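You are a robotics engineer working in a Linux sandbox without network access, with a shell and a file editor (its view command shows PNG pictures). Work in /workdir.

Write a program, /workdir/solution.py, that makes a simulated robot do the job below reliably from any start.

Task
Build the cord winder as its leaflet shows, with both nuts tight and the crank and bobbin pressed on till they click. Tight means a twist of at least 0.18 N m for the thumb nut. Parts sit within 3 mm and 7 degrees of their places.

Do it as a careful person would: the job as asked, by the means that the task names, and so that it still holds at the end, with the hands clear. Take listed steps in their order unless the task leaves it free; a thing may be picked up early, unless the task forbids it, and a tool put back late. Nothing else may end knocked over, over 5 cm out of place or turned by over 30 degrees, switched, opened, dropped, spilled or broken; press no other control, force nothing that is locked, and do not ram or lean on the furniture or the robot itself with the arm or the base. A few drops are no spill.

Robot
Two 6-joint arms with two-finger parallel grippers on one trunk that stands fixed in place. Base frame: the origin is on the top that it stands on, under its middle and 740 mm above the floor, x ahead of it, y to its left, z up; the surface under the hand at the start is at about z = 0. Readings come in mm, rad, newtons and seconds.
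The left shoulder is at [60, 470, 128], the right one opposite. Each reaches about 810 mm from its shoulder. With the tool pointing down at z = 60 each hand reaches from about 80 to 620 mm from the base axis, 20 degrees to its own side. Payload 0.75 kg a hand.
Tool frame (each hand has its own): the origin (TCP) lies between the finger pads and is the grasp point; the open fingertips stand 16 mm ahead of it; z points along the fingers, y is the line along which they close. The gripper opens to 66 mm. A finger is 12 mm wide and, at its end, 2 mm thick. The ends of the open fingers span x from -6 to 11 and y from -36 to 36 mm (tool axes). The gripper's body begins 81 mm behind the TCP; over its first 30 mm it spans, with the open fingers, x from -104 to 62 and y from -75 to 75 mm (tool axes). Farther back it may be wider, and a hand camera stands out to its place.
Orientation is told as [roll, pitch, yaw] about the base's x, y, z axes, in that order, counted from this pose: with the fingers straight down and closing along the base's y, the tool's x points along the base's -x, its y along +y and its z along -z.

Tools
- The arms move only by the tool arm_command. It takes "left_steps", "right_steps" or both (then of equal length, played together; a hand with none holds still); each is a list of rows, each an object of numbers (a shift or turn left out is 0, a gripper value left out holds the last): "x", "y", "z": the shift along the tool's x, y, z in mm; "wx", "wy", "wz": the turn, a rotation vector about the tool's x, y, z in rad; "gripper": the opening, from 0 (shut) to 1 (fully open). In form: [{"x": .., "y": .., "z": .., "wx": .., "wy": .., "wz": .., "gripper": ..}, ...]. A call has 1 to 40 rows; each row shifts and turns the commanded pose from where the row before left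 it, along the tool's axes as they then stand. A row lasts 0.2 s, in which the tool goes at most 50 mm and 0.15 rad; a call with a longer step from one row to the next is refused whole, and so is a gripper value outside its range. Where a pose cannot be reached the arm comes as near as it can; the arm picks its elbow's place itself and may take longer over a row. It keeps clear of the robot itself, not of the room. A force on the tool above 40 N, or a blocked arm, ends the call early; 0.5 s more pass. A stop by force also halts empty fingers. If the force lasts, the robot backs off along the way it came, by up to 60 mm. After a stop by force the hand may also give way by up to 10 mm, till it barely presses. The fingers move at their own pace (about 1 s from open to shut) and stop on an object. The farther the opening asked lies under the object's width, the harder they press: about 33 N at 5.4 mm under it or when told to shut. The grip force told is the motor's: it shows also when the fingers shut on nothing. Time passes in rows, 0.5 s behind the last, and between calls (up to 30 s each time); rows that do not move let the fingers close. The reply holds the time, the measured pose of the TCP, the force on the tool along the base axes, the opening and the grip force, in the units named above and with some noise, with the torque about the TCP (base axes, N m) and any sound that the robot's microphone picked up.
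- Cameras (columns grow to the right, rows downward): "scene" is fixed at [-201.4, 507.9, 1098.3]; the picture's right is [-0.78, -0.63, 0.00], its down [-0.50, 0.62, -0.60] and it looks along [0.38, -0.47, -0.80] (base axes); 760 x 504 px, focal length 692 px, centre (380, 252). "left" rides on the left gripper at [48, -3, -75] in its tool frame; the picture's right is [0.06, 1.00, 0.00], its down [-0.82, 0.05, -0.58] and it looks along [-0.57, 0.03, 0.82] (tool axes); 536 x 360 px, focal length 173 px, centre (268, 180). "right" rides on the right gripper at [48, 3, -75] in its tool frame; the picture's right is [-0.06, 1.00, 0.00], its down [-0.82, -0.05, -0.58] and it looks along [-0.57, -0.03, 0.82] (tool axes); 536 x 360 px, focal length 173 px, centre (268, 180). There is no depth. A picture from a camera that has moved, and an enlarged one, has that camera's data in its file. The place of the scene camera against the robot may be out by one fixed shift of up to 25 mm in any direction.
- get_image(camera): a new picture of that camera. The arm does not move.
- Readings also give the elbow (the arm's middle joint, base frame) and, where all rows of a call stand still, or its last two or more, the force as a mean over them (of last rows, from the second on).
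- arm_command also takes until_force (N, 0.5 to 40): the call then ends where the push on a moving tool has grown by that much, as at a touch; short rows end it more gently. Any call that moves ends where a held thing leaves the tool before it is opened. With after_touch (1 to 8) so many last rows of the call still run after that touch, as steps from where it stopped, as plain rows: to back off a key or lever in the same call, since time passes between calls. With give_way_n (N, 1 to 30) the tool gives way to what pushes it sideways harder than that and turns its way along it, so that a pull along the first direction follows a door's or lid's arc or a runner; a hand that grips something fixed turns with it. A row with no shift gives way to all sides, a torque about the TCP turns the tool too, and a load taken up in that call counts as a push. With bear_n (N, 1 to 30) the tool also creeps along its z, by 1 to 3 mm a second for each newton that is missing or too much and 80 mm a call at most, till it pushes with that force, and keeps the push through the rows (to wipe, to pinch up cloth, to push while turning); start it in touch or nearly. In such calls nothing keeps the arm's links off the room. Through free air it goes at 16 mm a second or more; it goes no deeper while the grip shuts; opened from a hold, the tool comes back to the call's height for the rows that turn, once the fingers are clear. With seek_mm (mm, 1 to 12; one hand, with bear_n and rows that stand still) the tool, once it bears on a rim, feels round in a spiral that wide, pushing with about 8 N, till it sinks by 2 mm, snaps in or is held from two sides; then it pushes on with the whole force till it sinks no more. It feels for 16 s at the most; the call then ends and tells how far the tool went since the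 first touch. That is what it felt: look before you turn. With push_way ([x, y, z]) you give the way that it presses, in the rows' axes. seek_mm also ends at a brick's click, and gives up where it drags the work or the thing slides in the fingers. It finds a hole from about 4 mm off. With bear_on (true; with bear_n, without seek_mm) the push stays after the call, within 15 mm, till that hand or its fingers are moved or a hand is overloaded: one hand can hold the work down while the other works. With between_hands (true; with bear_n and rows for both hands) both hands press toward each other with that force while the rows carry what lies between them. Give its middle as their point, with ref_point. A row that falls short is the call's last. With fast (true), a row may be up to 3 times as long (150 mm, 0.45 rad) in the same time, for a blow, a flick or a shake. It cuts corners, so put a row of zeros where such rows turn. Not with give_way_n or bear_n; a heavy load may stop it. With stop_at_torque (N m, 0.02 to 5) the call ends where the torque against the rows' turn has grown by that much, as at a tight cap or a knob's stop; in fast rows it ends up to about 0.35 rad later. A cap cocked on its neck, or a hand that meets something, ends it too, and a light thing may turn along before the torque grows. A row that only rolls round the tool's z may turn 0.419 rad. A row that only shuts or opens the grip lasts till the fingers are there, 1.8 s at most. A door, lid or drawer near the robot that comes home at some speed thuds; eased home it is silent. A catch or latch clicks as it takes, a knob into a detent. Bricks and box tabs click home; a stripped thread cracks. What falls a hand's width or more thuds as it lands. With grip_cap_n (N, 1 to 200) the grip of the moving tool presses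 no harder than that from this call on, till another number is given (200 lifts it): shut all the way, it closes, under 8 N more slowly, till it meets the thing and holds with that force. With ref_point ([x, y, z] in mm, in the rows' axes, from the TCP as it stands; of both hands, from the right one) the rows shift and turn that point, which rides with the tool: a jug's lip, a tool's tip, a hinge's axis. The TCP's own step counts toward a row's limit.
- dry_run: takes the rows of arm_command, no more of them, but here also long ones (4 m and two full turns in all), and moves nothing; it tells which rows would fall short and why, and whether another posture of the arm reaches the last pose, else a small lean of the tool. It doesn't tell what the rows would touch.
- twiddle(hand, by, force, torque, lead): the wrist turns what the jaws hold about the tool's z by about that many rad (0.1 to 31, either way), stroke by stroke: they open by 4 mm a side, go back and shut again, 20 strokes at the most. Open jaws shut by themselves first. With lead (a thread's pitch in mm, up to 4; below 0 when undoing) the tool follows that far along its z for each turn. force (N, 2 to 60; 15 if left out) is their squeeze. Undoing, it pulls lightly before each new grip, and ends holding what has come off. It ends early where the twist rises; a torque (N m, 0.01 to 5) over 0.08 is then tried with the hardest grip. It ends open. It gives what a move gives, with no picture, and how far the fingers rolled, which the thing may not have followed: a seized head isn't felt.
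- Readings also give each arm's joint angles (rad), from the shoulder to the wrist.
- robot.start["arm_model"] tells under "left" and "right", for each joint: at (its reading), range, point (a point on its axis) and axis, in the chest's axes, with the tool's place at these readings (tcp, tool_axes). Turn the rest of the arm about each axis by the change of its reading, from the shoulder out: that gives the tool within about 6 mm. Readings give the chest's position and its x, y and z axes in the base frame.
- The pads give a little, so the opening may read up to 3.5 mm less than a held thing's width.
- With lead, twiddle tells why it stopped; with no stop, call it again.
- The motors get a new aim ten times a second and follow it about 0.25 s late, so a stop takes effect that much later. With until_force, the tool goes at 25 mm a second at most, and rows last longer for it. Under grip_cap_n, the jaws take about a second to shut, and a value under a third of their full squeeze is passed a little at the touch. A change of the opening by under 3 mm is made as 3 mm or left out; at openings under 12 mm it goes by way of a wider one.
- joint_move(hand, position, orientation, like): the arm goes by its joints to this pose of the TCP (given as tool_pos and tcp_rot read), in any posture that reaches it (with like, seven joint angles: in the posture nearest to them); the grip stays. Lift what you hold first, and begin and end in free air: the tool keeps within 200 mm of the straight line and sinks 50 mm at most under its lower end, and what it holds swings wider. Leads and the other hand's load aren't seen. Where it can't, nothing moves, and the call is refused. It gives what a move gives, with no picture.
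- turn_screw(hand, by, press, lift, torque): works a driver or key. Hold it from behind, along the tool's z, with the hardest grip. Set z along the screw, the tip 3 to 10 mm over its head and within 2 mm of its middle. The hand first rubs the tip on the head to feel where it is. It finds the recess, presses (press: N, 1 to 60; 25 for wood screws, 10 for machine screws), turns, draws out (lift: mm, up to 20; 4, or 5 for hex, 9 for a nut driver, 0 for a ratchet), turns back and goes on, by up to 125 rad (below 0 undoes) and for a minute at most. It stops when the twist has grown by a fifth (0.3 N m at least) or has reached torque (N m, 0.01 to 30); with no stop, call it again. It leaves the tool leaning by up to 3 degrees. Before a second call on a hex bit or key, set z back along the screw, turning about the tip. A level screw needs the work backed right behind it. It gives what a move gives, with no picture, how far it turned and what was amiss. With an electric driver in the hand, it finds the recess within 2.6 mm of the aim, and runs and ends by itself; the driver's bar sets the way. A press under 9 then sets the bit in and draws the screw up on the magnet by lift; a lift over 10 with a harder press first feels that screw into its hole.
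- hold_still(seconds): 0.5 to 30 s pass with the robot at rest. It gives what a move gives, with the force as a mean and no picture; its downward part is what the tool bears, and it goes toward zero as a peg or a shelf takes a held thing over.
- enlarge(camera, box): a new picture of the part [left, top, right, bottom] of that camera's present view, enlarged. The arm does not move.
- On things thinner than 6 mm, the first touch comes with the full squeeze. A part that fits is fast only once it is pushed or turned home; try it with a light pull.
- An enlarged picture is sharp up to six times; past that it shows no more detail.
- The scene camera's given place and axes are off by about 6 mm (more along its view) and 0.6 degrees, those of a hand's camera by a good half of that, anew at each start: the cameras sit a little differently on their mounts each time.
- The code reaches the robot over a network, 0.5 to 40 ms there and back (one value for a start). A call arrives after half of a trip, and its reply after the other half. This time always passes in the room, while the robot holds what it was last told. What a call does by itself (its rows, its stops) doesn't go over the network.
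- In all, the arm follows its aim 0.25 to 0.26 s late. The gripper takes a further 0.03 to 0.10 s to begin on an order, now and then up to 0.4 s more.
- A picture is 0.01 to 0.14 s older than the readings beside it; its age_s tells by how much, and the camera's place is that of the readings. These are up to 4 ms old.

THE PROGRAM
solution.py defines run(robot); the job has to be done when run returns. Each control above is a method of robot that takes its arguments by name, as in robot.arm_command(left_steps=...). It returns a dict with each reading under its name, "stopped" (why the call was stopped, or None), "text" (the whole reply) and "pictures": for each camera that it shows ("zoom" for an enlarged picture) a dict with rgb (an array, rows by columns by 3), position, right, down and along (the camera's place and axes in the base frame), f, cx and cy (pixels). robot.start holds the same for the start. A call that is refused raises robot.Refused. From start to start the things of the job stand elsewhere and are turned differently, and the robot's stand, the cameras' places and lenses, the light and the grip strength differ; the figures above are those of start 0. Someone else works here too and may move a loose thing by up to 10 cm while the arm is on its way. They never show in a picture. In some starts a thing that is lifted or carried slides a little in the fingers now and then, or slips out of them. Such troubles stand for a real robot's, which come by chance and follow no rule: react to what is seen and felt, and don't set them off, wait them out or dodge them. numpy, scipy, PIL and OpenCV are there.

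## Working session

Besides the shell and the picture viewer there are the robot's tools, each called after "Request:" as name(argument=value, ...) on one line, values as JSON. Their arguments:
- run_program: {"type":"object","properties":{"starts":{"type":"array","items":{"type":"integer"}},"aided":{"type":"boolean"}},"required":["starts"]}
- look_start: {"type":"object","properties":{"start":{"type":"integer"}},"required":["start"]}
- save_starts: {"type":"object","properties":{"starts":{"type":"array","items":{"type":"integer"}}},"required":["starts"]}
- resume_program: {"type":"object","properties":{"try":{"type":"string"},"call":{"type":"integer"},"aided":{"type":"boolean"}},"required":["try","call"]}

Start 0 reads:
t: 0.0
left_tool_pos: [287.9, 8.6, 214.6]
left_tcp_rot: [0.016, 0.009, -0.005]
left_contact_force: [0.0, 0.5, -0.4]
left_moment: [0.01, 0.05, 0.0]
left_opening: 66.1
left_grip_force: 0.0
left_joint angles: [1.112, 0.658, 0.0, 0.625, 0.002, 1.878, 1.105]
left_elbow: [162.0, 262.9, 329.1]
right_tool_pos: [321.1, -430.4, 241.6]
right_tcp_rot: [-0.004, 0.01, 0.0]
right_contact_force: [0.0, -0.4, -0.7]
right_moment: [-0.01, -0.03, -0.02]
right_opening: 66.1
right_grip_force: 0.0
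right_joint angles: [0.152, -0.305, 0.0, 1.845, -0.002, 1.613, 0.15]
right_elbow: [27.0, -475.0, 432.0]
chest position: [-0.0, 0.1, 128.0]
chest axes: [[1.0, 0.0, 0.0], [0.0, 1.0, 0.0], [0.0, 0.0, 1.0]]
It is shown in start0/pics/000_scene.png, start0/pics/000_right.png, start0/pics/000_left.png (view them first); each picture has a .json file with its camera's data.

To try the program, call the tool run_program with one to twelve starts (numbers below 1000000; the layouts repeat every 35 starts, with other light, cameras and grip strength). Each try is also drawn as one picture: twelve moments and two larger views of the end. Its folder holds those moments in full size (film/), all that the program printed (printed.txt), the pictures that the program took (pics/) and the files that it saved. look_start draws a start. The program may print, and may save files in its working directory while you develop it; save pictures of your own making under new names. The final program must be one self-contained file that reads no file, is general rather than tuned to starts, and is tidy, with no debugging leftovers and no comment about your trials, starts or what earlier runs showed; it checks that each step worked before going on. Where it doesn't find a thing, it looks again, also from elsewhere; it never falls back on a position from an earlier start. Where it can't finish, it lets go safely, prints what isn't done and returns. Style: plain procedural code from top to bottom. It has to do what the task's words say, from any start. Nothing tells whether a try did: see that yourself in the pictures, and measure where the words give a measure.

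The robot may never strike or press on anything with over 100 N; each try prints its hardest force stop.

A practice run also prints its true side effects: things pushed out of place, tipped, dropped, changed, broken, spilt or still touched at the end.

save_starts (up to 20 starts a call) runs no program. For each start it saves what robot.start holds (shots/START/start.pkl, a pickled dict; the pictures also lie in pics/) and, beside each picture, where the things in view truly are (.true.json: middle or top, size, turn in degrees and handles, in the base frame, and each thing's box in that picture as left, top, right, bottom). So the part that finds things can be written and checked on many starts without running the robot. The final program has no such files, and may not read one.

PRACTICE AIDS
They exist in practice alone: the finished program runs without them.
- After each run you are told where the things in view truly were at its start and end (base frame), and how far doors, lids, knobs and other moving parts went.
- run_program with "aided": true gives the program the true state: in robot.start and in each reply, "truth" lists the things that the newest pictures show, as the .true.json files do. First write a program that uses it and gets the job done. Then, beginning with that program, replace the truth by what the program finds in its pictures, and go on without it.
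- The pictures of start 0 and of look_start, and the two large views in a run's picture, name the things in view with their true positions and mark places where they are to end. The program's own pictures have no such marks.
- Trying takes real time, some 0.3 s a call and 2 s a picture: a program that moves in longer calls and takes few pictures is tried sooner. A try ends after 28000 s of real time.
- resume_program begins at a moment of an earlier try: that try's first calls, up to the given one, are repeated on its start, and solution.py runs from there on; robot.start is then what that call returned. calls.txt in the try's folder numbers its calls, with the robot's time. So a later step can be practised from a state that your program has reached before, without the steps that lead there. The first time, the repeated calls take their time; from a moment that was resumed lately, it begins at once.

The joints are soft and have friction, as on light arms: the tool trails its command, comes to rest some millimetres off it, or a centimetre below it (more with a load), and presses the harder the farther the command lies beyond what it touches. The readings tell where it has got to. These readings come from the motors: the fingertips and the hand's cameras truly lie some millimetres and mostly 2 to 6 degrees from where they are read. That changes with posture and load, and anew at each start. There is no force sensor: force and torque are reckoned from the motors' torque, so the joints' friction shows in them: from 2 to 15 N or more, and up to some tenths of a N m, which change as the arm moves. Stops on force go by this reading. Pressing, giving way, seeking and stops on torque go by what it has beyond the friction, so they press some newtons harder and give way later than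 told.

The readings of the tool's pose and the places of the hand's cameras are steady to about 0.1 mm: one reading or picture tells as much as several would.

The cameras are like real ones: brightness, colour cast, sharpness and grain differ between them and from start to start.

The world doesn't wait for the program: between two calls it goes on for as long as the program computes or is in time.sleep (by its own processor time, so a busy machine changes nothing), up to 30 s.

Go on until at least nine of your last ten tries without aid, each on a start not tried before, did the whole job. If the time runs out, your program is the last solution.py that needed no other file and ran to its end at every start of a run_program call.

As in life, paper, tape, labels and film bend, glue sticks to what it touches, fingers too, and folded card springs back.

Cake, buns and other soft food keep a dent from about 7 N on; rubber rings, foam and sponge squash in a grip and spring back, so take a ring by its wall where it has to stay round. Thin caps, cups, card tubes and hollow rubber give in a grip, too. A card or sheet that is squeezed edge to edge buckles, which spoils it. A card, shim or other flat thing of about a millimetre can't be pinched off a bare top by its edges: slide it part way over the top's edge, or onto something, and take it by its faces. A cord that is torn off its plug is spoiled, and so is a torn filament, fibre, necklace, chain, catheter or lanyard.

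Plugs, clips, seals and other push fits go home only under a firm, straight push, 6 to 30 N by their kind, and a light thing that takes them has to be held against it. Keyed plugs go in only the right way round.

```bash
cd /workdir; ls -laR . | head -50; cat start0/pics/*.json; nproc; free -g; python3 -V
```

```text
.:
total 16
drwxr-xr-x  4 agent agent 4096 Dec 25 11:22 .
drwxr-xr-x 22 root  root  4096 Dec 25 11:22 ..
drwxr-xr-x  2 agent agent 4096 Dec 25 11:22 pics
drwxr-xr-x  3 agent agent 4096 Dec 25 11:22 start0

./pics:
total 8
drwxr-xr-x 2 agent agent 4096 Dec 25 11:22 .
drwxr-xr-x 4 agent agent 4096 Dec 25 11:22 ..

./start0:
total 12
drwxr-xr-x 3 agent agent 4096 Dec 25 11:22 .
drwxr-xr-x 4 agent agent 4096 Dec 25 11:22 ..
drwxr-xr-x 2 agent agent 4096 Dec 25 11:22 pics

./start0/pics:
total 1064
drwxr-xr-x 2 agent agent   4096 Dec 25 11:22 .
drwxr-xr-x 3 agent agent   4096 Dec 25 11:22 ..
-rw-r--r-- 1 agent agent    192 Jan  1  1970 000_left.json
-rw-r--r-- 1 agent agent 238511 Jan  1  1970 000_left.png
-rw-r--r-- 1 agent agent    195 Jan  1  1970 000_right.json
-rw-r--r-- 1 agent agent 253097 Jan  1  1970 000_right.png
-rw-r--r-- 1 agent agent    198 Jan  1  1970 000_scene.json
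-rw-r--r-- 1 agent agent 570288 Jan  1  1970 000_scene.png
{"position": [240.8, 5.0, 289.3], "right": [-0.055, 0.9983, 0.0172], "down": [0.8226, 0.0356, 0.5675], "along": [0.5659, 0.0454, -0.8232], "f": 173.4, "cx": 268.0, "cy": 180.0, "age_s": 0.037}{"position": [275.1, -427.4, 317.4], "right": [0.0584, 0.9983, -0.0037], "down": [0.823, -0.0461, 0.5661], "along": [0.565, -0.036, -0.8243], "f": 173.4, "cx": 268.0, "cy": 180.0, "age_s": 0.054}{"position": [-201.4, 507.9, 1098.3], "right": [-0.7792, -0.6267, 0.0], "down": [-0.5015, 0.6236, -0.5996], "along": [0.3758, -0.4673, -0.8003], "f": 692.4, "cx": 380.0, "cy": 252.0, "age_s": 0.033}2
               total        used        free      shared  buff/cache   available
Mem:               3           0           3           0           0           3
Swap:              0           0           0
Python 3.13.15
```

View /workdir/start0/pics/000_scene.png

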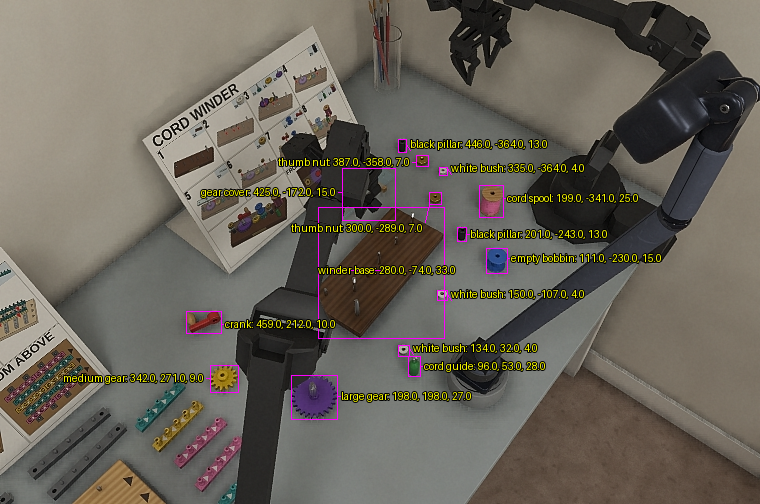

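View /workdir/start0/pics/000_right.png

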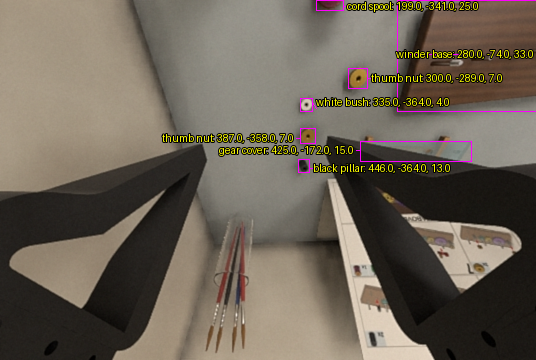

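View /workdir/start0/pics/000_left.png

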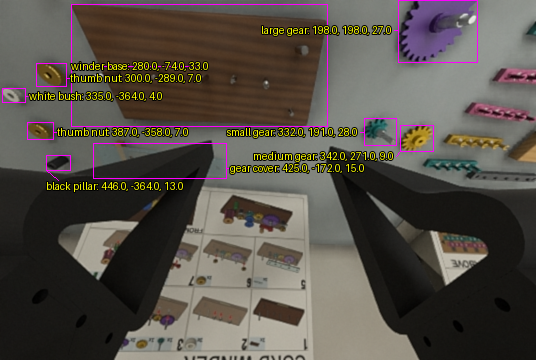

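```bash
cd /workdir; cat > solution.py <<'EOF'
import numpy as np
from PIL import Image
def run(robot):
    print({k:(v if k not in('pictures',) else None) for k,v in robot.start.items()})
    print([m for m in dir(robot)])
    r = robot.joint_move(hand="left", position=[300, 400, 240], orientation=[0,0,0])
    print(r['text'])
    r = robot.get_image(camera="scene")
    print(r['text'])
    for i,b in enumerate([[140,20,370,280],[145,110,265,230],[230,40,350,160],[180,170,300,280],[260,90,380,200],[310,190,450,340],[180,300,350,430],[380,130,520,280],[320,140,420,230],[390,280,460,385]]):
        r = robot.enlarge(camera="scene", box=b)
        print(r['text'], r['pictures']['zoom']['rgb'].shape)
EOF
```

```text
(no output)
```

Request:
run_program(starts=[0], aided=true)

```text
start 0: the program ran to its end; ended at 2 s after 12 calls; force stops 0; side effects: none; picture: runs/001_start0/film.png
truly, at the start (base frame, mm): winder base middle [280.0, -74.0, 33.0], turned 93.0 degrees; white bush middle [134.0, 32.0, 4.0], turned -100.0 degrees; white bush middle [150.0, -107.0, 4.0], turned 159.0 degrees; white bush middle [335.0, -364.0, 4.0], turned -30.0 degrees; large gear middle [198.0, 198.0, 27.0], turned -130.0 degrees; medium gear middle [342.0, 271.0, 9.0], turned 164.0 degrees; small gear middle [332.0, 191.0, 28.0], turned 51.0 degrees; black pillar middle [446.0, -364.0, 13.0], turned -141.0 degrees; black pillar middle [201.0, -243.0, 13.0], turned -113.0 degrees; gear cover middle [425.0, -172.0, 15.0], turned -93.0 degrees; cord spool middle [199.0, -341.0, 25.0], turned -92.0 degrees; cord guide middle [96.0, 53.0, 28.0], turned -73.0 degrees; thumb nut middle [300.0, -289.0, 7.0], turned 122.0 degrees; thumb nut middle [387.0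, -358.0, 7.0], turned 58.0 degrees; crank middle [459.0, 212.0, 10.0], turned 66.0 degrees; empty bobbin middle [111.0, -230.0, 15.0], turned -95.0 degrees
truly, at the end (base frame, mm): winder base middle [280.0, -74.0, 33.0], turned 93.0 degrees; white bush middle [134.0, 32.0, 4.0], turned -100.0 degrees; white bush middle [150.0, -107.0, 4.0], turned 159.0 degrees; white bush middle [335.0, -364.0, 4.0], turned -30.0 degrees; large gear middle [198.0, 198.0, 27.0], turned -130.0 degrees; medium gear middle [342.0, 271.0, 9.0], turned 164.0 degrees; small gear middle [332.0, 191.0, 28.0], turned 51.0 degrees; black pillar middle [446.0, -364.0, 13.0], turned -141.0 degrees; black pillar middle [201.0, -243.0, 13.0], turned -113.0 degrees; gear cover middle [425.0, -172.0, 15.0], turned -93.0 degrees; cord spool middle [199.0, -341.0, 25.0], turned -92.0 degrees; cord guide middle [96.0, 53.0, 28.0], turned -73.0 degrees; thumb nut middle [300.0, -289.0, 7.0], turned 122.0 degrees; thumb nut middle [387.0, -358.0, 7.0], turned 58.0 degrees; crank middle [459.0, 212.0, 10.0], turned 66.0 degrees; empty bobbin middle [111.0, -230.0, 15.0], turned -95.0 degrees
 'right': {'at': [0.15202, -0.30596, 0.0, 1.84551, -0.00175, 1.61321, 0.1508], 'range': [[-3.05433, 3.05433], [-1.81514, 1.22173], [0.0, 0.0], [0.03491, 3.10669], [-3.05433, 3.05433], [-1.8326, 2.19911], [-3.05433, 3.05433]], 'point': [[60.0, -470.0, -48.0], [60.0, -470.0, 0.0], [60.0, -470.0, 0.0], [26.8, -475.1, 304.0], [224.4, -444.8, 310.3], [323.2, -429.7, 313.4], [322.1, -430.1, 208.7]], 'axis': [[0.0, 0.0, 1.0], [-0.1514, 0.9885, 0.0], [0.0, 0.0, 0.0], [-0.1514, 0.9885, 0.0], [0.988, 0.1513, 0.0313], [-0.1513, 0.9885, -0.0018], [-0.0108, -0.0035, -0.9999]], 'slides': [False, False, False, False, False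, False, False], 'tcp': [321.1, -430.4, 113.7], 'tool_axes': [[-1.0, -0.0003, 0.01], [-0.0004, 1.0, -0.0035], [-0.01, -0.0035, -0.9999]]}}}
['Refused', '__class__', '__delattr__', '__dict__', '__dir__', '__doc__', '__eq__', '__firstlineno__', '__format__', '__ge__', '__getattr__', '__getattribute__', '__getstate__', '__gt__', '__hash__', '__init__', '__init_subclass__', '__le__', '__lt__', '__module__', '__ne__', '__new__', '__reduce__', '__reduce_ex__', '__repr__', '__setattr__', '__sizeof__', '__static_attributes__', '__str__', '__subclasshook__', '__weakref__', '_answer', '_n', 'start']
t: 2.2
left_tool_pos: [300.2, 398.6, 236.3]
left_tcp_rot: [0.002, 0.015, 0.0]
left_contact_force: [5.1, -2.3, 3.7]
left_moment: [0.01, 0.17, 0.02]
left_opening: 66.1
left_grip_force: 0.1
left_joint angles: [0.288, -0.347, 0.0, 1.899, 0.002, 1.606, 0.288]
left_elbow: [15.8, 482.9, 430.1]
right_tool_pos: [321.2, -430.3, 241.7]
right_tcp_rot: [-0.005, 0.01, 0.0]
right_contact_force: [-1.4, -0.3, -1.9]
right_moment: [0.08, -0.13, 0.01]
right_opening: 66.1
right_grip_force: 0.0
right_joint angles: [0.154, -0.305, 0.0, 1.845, -0.003, 1.613, 0.152]
right_elbow: [27.0, -475.0, 432.0]
chest position: [-0.0, 0.1, 128.0]
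chest axes: [[1.0, 0.0, 0.0], [0.0, 1.0, 0.0], [0.0, 0.0, 1.0]]
taken
1.94 times; it has an f, cx and cy of its own (504, 760, 3)
4.20 times; it has an f, cx and cy of its own (504, 760, 3)
4.20 times; it has an f, cx and cy of its own (504, 760, 3)
4.58 times; it has an f, cx and cy of its own (504, 760, 3)
4.58 times; it has an f, cx and cy of its own (504, 760, 3)
3.36 times; it has an f, cx and cy of its own (504, 760, 3)
3.88 times; it has an f, cx and cy of its own (504, 760, 3)
3.36 times; it has an f, cx and cy of its own (504, 760, 3)
5.60 times; it has an f, cx and cy of its own (504, 760, 3)
4.80 times; it has an f, cx and cy of its own (504, 760, 3)
```

Request:
save_starts(starts=[0,1,2,3,4,5,6,7,8,9,10,11,12,13,14,15,16,17,18,19])

```text
shots/0: start.pkl, pics/000_scene.true.json, pics/000_right.true.json, pics/000_left.true.json
shots/1: start.pkl, pics/000_scene.true.json, pics/000_right.true.json, pics/000_left.true.json
shots/2: start.pkl, pics/000_scene.true.json, pics/000_right.true.json, pics/000_left.true.json
shots/3: start.pkl, pics/000_scene.true.json, pics/000_right.true.json, pics/000_left.true.json
shots/4: start.pkl, pics/000_scene.true.json, pics/000_right.true.json, pics/000_left.true.json
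shots/5: start.pkl, pics/000_scene.true.json, pics/000_right.true.json, pics/000_left.true.json
shots/6: start.pkl, pics/000_scene.true.json, pics/000_right.true.json, pics/000_left.true.json
shots/7: start.pkl, pics/000_scene.true.json, pics/000_right.true.json, pics/000_left.true.json
shots/8: start.pkl, pics/000_scene.true.json, pics/000_right.true.json, pics/000_left.true.json
shots/9: start.pkl, pics/000_scene.true.json, pics/000_right.true.json, pics/000_left.true.json
shots/10: start.pkl, pics/000_scene.true.json, pics/000_right.true.json, pics/000_left.true.json
shots/11: start.pkl, pics/000_scene.true.json, pics/000_right.true.json, pics/000_left.true.json
shots/12: start.pkl, pics/000_scene.true.json, pics/000_right.true.json, pics/000_left.true.json
shots/13: start.pkl, pics/000_scene.true.json, pics/000_right.true.json, pics/000_left.true.json
shots/14: start.pkl, pics/000_scene.true.json, pics/000_right.true.json, pics/000_left.true.json
shots/15: start.pkl, pics/000_scene.true.json, pics/000_right.true.json, pics/000_left.true.json
shots/16: start.pkl, pics/000_scene.true.json, pics/000_right.true.json, pics/000_left.true.json
shots/17: start.pkl, pics/000_scene.true.json, pics/000_right.true.json, pics/000_left.true.json
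shots/18: start.pkl, pics/000_scene.true.json, pics/000_right.true.json, pics/000_left.true.json
shots/19: start.pkl, pics/000_scene.true.json, pics/000_right.true.json, pics/000_left.true.json
```

```bash
cd /workdir; ls -R runs/001_start0 | head -80; cat runs/001_start0/printed.txt | head -c 9000; cat runs/001_start0/calls.txt; cat shots/0/pics/000_scene.true.json
```

```text
runs/001_start0:
calls.txt
film
film.png
pics
printed.txt
solution.py

runs/001_start0/film:
00_0s.png
01_0s.png
02_0s.png
03_2s.png
04_2s.png
05_2s.png
06_2s.png
07_2s.png
08_2s.png
09_2s.png
10_2s.png
11_2s.png

runs/001_start0/pics:
000_left.json
000_left.png
000_right.json
000_right.png
000_scene.json
000_scene.png
002_scene.json
002_scene.png
003_zoom.json
003_zoom.png
004_zoom.json
004_zoom.png
005_zoom.json
005_zoom.png
006_zoom.json
006_zoom.png
007_zoom.json
007_zoom.png
008_zoom.json
008_zoom.png
009_zoom.json
009_zoom.png
010_zoom.json
010_zoom.png
011_zoom.json
011_zoom.png
012_zoom.json
012_zoom.png
{'stopped': None, 'text': 't: 0.0\nleft_tool_pos: [287.9, 8.6, 214.6]\nleft_tcp_rot: [0.016, 0.009, -0.005]\nleft_contact_force: [0.0, 0.5, -0.4]\nleft_moment: [0.01, 0.05, 0.0]\nleft_opening: 66.1\nleft_grip_force: 0.0\nleft_joint angles: [1.112, 0.658, 0.0, 0.625, 0.002, 1.878, 1.105]\nleft_elbow: [162.0, 262.9, 329.1]\nright_tool_pos: [321.1, -430.4, 241.6]\nright_tcp_rot: [-0.004, 0.01, 0.0]\nright_contact_force: [0.0, -0.4, -0.7]\nright_moment: [-0.01, -0.03, -0.02]\nright_opening: 66.1\nright_grip_force: 0.0\nright_joint angles: [0.152, -0.305, 0.0, 1.845, -0.002, 1.613, 0.15]\nright_elbow: [27.0, -475.0, 432.0]\nchest position: [-0.0, 0.1, 128.0]\nchest axes: [[1.0, 0.0, 0.0], [0.0, 1.0, 0.0], [0.0, 0.0, 1.0]]', 't': 0.0, 'left_tool_pos': [287.9, 8.6, 214.6], 'left_tcp_rot': [0.016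, 0.009, -0.005], 'left_contact_force': [0.0, 0.5, -0.4], 'left_moment': [0.01, 0.05, 0.0], 'left_opening': 66.1, 'left_grip_force': 0.0, 'left_joint angles': [1.112, 0.658, 0.0, 0.625, 0.002, 1.878, 1.105], 'left_elbow': [162.0, 262.9, 329.1], 'right_tool_pos': [321.1, -430.4, 241.6], 'right_tcp_rot': [-0.004, 0.01, 0.0], 'right_contact_force': [0.0, -0.4, -0.7], 'right_moment': [-0.01, -0.03, -0.02], 'right_opening': 66.1, 'right_grip_force': 0.0, 'right_joint angles': [0.152, -0.305, 0.0, 1.845, -0.002, 1.613, 0.15], 'right_elbow': [27.0, -475.0, 432.0], 'chest position': [-0.0, 0.1, 128.0], 'chest axes': [[1.0, 0.0, 0.0], [0.0, 1.0, 0.0], [0.0, 0.0, 1.0]], 'truth': [{'name': 'winder base', 'centre': [280.0, -74.0, 33.0], 'size': [280.0, 124.0, 66.0], 'yaw': 93.0, 'tilt': 0, 'foot_top_z': [0.0, 66.0]}, {'name': 'white bush', 'centre': [134.0, 32.0, 4.0], 'size': [18.0, 18.0, 8.0], 'yaw': -100.0, 'tilt': 0, 'foot_top_z': [0.0, 8.0]}, {'name': 'white bush', 'centre': [150.0, -107.0, 4.0], 'size': [18.0, 18.0, 8.0], 'yaw': 159.0, 'tilt': 0, 'foot_top_z': [0.0, 8.0]}, {'name': 'white bush', 'centre': [335.0, -364.0, 4.0], 'size': [18.0, 18.0, 8.0], 'yaw': -30.0, 'tilt': 0, 'foot_top_z': [0.0, 8.0]}, {'name': 'large gear', 'centre': [198.0, 198.0, 27.0], 'size': [77.0, 77.0, 53.0], 'yaw': -130.0, 'tilt': 0, 'foot_top_z': [0.0, 53.0]}, {'name': 'medium gear', 'centre': [342.0, 271.0, 9.0], 'size': [47.0, 47.0, 17.0], 'yaw': 164.0, 'tilt': 0, 'foot_top_z': [0.0, 17.0]}, {'name': 'small gear', 'centre': [332.0, 191.0, 28.0], 'size': [35.0, 34.0, 55.0], 'yaw': 51.0, 'tilt': 0, 'foot_top_z': [0.0, 55.0]}, {'name': 'black pillar', 'centre': [446.0, -364.0, 13.0], 'size': [16.0, 16.0, 26.0], 'yaw': -141.0, 'tilt': 0, 'foot_top_z': [0.0, 26.0]}, {'name': 'black pillar', 'centre':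 [201.0, -243.0, 13.0], 'size': [16.0, 16.0, 26.0], 'yaw': -113.0, 'tilt': 0, 'foot_top_z': [0.0, 26.0]}, {'name': 'gear cover', 'centre': [425.0, -172.0, 15.0], 'size': [218.0, 40.0, 6.0], 'yaw': -93.0, 'tilt': 0, 'foot_top_z': [12.0, 18.0]}, {'name': 'cord spool', 'centre': [199.0, -341.0, 25.0], 'size': [42.0, 42.0, 50.0], 'yaw': -92.0, 'tilt': 0, 'foot_top_z': [0.0, 50.0]}, {'name': 'cord guide', 'centre': [96.0, 53.0, 28.0], 'size': [18.0, 18.0, 56.0], 'yaw': -73.0, 'tilt': 0, 'foot_top_z': [0.0, 56.0]}, {'name': 'thumb nut', 'centre': [300.0, -289.0, 7.0], 'size': [26.0, 26.0, 13.0], 'yaw': 122.0, 'tilt': 0, 'foot_top_z': [0.0, 13.0]}, {'name': 'thumb nut', 'centre': [387.0, -358.0, 7.0], 'size': [26.0, 26.0, 13.0], 'yaw': 58.0, 'tilt': 0, 'foot_top_z': [0.0, 13.0]}, {'name': 'crank', 'centre': [459.0, 212.0, 10.0], 'size': [58.0, 22.0, 36.0], 'yaw': 66.0, 'tilt': 89, 'foot_top_z': [-4.0, 24.0]}, {'name': 'empty bobbin', 'centre': [111.0, -230.0, 15.0], 'size': [38.0, 38.0, 30.0], 'yaw': -95.0, 'tilt': 0, 'foot_top_z': [0.0, 30.0]}], 'pictures': None, 'arm_model': {'left': {'at': [1.11177, 0.65816, 0.0, 0.6243, 0.00122, 1.87745, 1.10532], 'range': [[-3.05433, 3.05433], [-1.81514, 1.22173], [0.0, 0.0], [0.03491, 3.10669], [-3.05433, 3.05433], [-1.8326, 2.19911], [-3.05433, 3.05433]], 'point': [[60.0, 470.0, -48.0], [60.0, 470.0, 0.0], [60.0, 470.0, 0.0], [162.2, 263.3, 200.9], [247.2, 91.4, 257.8], [289.6, 5.4, 286.2], [288.7, 7.1, 181.5]], 'axis': [[0.0, 0.0, -1.0], [0.8965, 0.4431, 0.0], [0.0, 0.0, 0.0], [0.8965, 0.4431, 0.0], [-0.4248, 0.8595, -0.2843], [0.8966, 0.4428, -0.0012], [0.0092, -0.0159, 0.9998]], 'slides': [False, False, False, False, False, False, False], 'tcp': [287.9, 8.6, 86.5], 'tool_axes': [[-0.9999, 0.006, 0.0085], [0.0061, 0.9999, 0.0158], [-0.0084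, 0.0159, -0.9998]]}, 'right': {'at': [0.15202, -0.30596, 0.0, 1.84551, -0.00175, 1.61321, 0.1508], 'range': [[-3.05433, 3.05433], [-1.81514, 1.22173], [0.0, 0.0], [0.03491, 3.10669], [-3.05433, 3.05433], [-1.8326, 2.19911], [-3.05433, 3.05433]], 'point': [[60.0, -470.0, -48.0], [60.0, -470.0, 0.0], [60.0, -470.0, 0.0], [26.8, -475.1, 304.0], [224.4, -444.8, 310.3], [323.2, -429.7, 313.4], [322.1, -430.1, 208.7]], 'axis': [[0.0, 0.0, 1.0], [-0.1514, 0.9885, 0.0], [0.0, 0.0, 0.0], [-0.1514, 0.9885, 0.0], [0.988, 0.1513, 0.0313], [-0.1513, 0.9885, -0.0018], [-0.0108, -0.0035, -0.9999]], 'slides': [False, False, False, False, False, False, False], 'tcp': [321.1, -430.4, 113.7], 'tool_axes': [[-1.0, -0.0003, 0.01], [-0.0004, 1.0, -0.0035], [-0.01, -0.0035, -0.9999]]}}}
['Refused', '__class__', '__delattr__', '__dict__', '__dir__', '__doc__', '__eq__', '__firstlineno__', '__format__', '__ge__', '__getattr__', '__getattribute__', '__getstate__', '__gt__', '__hash__', '__init__', '__init_subclass__', '__le__', '__lt__', '__module__', '__ne__', '__new__', '__reduce__', '__reduce_ex__', '__repr__', '__setattr__', '__sizeof__', '__static_attributes__', '__str__', '__subclasshook__', '__weakref__', '_answer', '_n', 'start']
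t: 2.2
left_tool_pos: [300.2, 398.6, 236.3]
left_tcp_rot: [0.002, 0.015, 0.0]
left_contact_force: [5.1, -2.3, 3.7]
left_moment: [0.01, 0.17, 0.02]
left_opening: 66.1
left_grip_force: 0.1
left_joint angles: [0.288, -0.347, 0.0, 1.899, 0.002, 1.606, 0.288]
left_elbow: [15.8, 482.9, 430.1]
right_tool_pos: [321.2, -430.3, 241.7]
right_tcp_rot: [-0.005, 0.01, 0.0]
right_contact_force: [-1.4, -0.3, -1.9]
right_moment: [0.08, -0.13, 0.01]
right_opening: 66.1
right_grip_force: 0.0
right_joint angles: [0.154, -0.305, 0.0, 1.845, -0.003, 1.613, 0.152]
right_elbow: [27.0, -475.0, 432.0]
chest position: [-0.0, 0.1, 128.0]
chest axes: [[1.0, 0.0, 0.0], [0.0, 1.0, 0.0], [0.0, 0.0, 1.0]]
taken
1.94 times; it has an f, cx and cy of its own (504, 760, 3)
4.20 times; it has an f, cx and cy of its own (504, 760, 3)
4.20 times; it has an f, cx and cy of its own (504, 760, 3)
4.58 times; it has an f, cx and cy of its own (504, 760, 3)
4.58 times; it has an f, cx and cy of its own (504, 760, 3)
3.36 times; it has an f, cx and cy of its own (504, 760, 3)
3.88 times; it has an f, cx and cy of its own (504, 760, 3)
3.36 times; it has an f, cx and cy of its own (504, 760, 3)
5.60 times; it has an f, cx and cy of its own (504, 760, 3)
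4.80 times; it has an f, cx and cy of its own (504, 760, 3)
1 2.2 s joint_move
2 2.2 s get_image
3 2.2 s enlarge
4 2.2 s enlarge
5 2.3 s enlarge
6 2.3 s enlarge
7 2.3 s enlarge
8 2.3 s enlarge
9 2.4 s enlarge
10 2.4 s enlarge
11 2.4 s enlarge
12 2.4 s enlarge
{"time_s": 0.0, "things": [{"name": "winder base", "centre": [280.0, -74.0, 33.0], "size": [280.0, 124.0, 66.0], "yaw": 93.0, "tilt": 0, "foot_top_z": [0.0, 66.0], "box": [318, 207, 444, 338]}, {"name": "white bush", "centre": [134.0, 32.0, 4.0], "size": [18.0, 18.0, 8.0], "yaw": -100.0, "tilt": 0, "foot_top_z": [0.0, 8.0], "box": [398, 345, 409, 356]}, {"name": "white bush", "centre": [150.0, -107.0, 4.0], "size": [18.0, 18.0, 8.0], "yaw": 159.0, "tilt": 0, "foot_top_z": [0.0, 8.0], "box": [437, 290, 447, 300]}, {"name": "white bush", "centre": [335.0, -364.0, 4.0], "size": [18.0, 18.0, 8.0], "yaw": -30.0, "tilt": 0, "foot_top_z": [0.0, 8.0], "box": [439, 167, 447, 175]}, {"name": "large gear", "centre": [198.0, 198.0, 27.0], "size": [77.0, 77.0, 53.0], "yaw": -130.0, "tilt": 0, "foot_top_z": [0.0, 53.0], "box": [291, 375, 337, 419]}, {"name": "medium gear", "centre": [342.0, 271.0, 9.0], "size": [47.0, 47.0, 17.0], "yaw": 164.0, "tilt": 0, "foot_top_z": [0.0, 17.0], "box": [210, 365, 238, 392]}, {"name": "small gear", "centre": [332.0, 191.0, 28.0], "size": [35.0, 34.0, 55.0], "yaw": 51.0, "tilt": 0, "foot_top_z": [0.0, 55.0]}, {"name": "black pillar", "centre": [446.0, -364.0, 13.0], "size": [16.0, 16.0, 26.0], "yaw": -141.0, "tilt": 0, "foot_top_z": [0.0, 26.0], "box": [398, 139, 406, 152]}, {"name": "black pillar", "centre": [201.0, -243.0, 13.0], "size": [16.0, 16.0, 26.0], "yaw": -113.0, "tilt": 0, "foot_top_z": [0.0, 26.0], "box": [457, 227, 466, 241]}, {"name": "gear cover", "centre": [425.0, -172.0, 15.0],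 "size": [218.0, 40.0, 6.0], "yaw": -93.0, "tilt": 0, "foot_top_z": [12.0, 18.0], "box": [342, 168, 395, 220]}, {"name": "cord spool", "centre": [199.0, -341.0, 25.0], "size": [42.0, 42.0, 50.0], "yaw": -92.0, "tilt": 0, "foot_top_z": [0.0, 50.0], "box": [479, 185, 503, 217]}, {"name": "cord guide", "centre": [96.0, 53.0, 28.0], "size": [18.0, 18.0, 56.0], "yaw": -73.0, "tilt": 0, "foot_top_z": [0.0, 56.0], "box": [408, 356, 420, 376]}, {"name": "thumb nut", "centre": [300.0, -289.0, 7.0], "size": [26.0, 26.0, 13.0], "yaw": 122.0, "tilt": 0, "foot_top_z": [0.0, 13.0], "box": [429, 192, 441, 204]}, {"name": "thumb nut", "centre": [387.0, -358.0, 7.0], "size": [26.0, 26.0, 13.0], "yaw": 58.0, "tilt": 0, "foot_top_z": [0.0, 13.0], "box": [416, 155, 428, 166]}, {"name": "crank", "centre": [459.0, 212.0, 10.0], "size": [58.0, 22.0, 36.0], "yaw": 66.0, "tilt": 89, "foot_top_z": [-4.0, 24.0], "box": [186, 311, 221, 333]}, {"name": "empty bobbin", "centre": [111.0, -230.0, 15.0], "size": [38.0, 38.0, 30.0], "yaw": -95.0, "tilt": 0, "foot_top_z": [0.0, 30.0], "box": [486, 248, 507, 273]}]}
```

View /workdir/runs/001_start0/pics/003_zoom.png

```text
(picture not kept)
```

View /workdir/runs/001_start0/film.png

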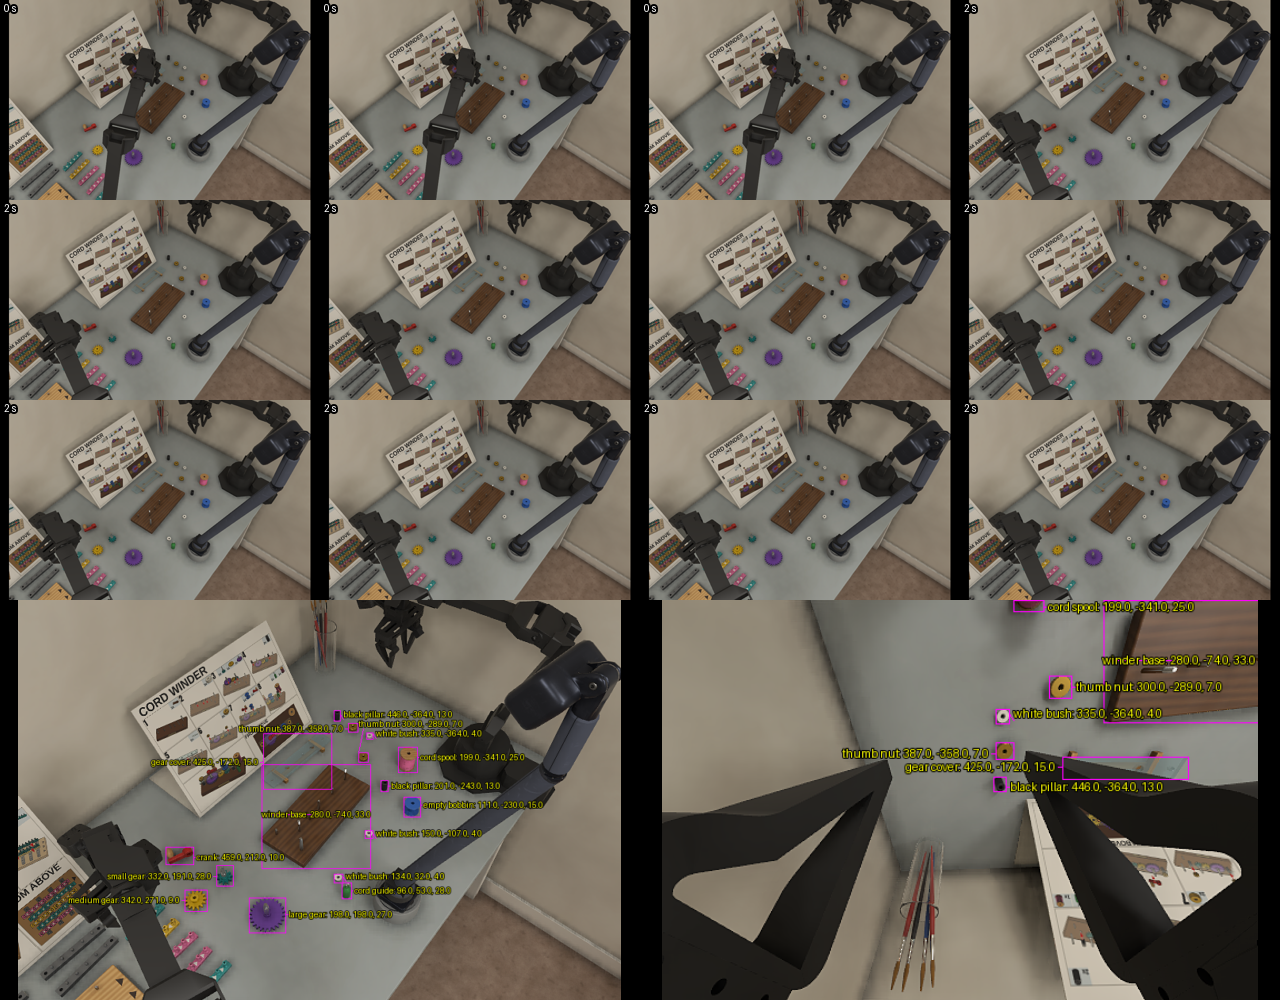

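View /workdir/runs/001_start0/pics/008_zoom.png

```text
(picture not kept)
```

```bash
cd /workdir; python3 -c "
from PIL import Image
import glob
def sheet(fs,out,cols=2):
    ims=[Image.open(f) for f in fs]
    w=max(i.width for i in ims);h=max(i.height for i in ims)
    rows=(len(ims)+cols-1)//cols
    S=Image.new('RGB',(w*cols,h*rows))
    for k,i in enumerate(ims): S.paste(i,((k%cols)*w,(k//cols)*h))
    S.save(out)
p='runs/001_start0/pics/%03d_zoom.png'
sheet([p%i for i in (4,5,6,7)],'pics/a.png')
sheet([p%i for i in (9,10,11,12)],'pics/b.png')
"
```

```text
(no output)
```

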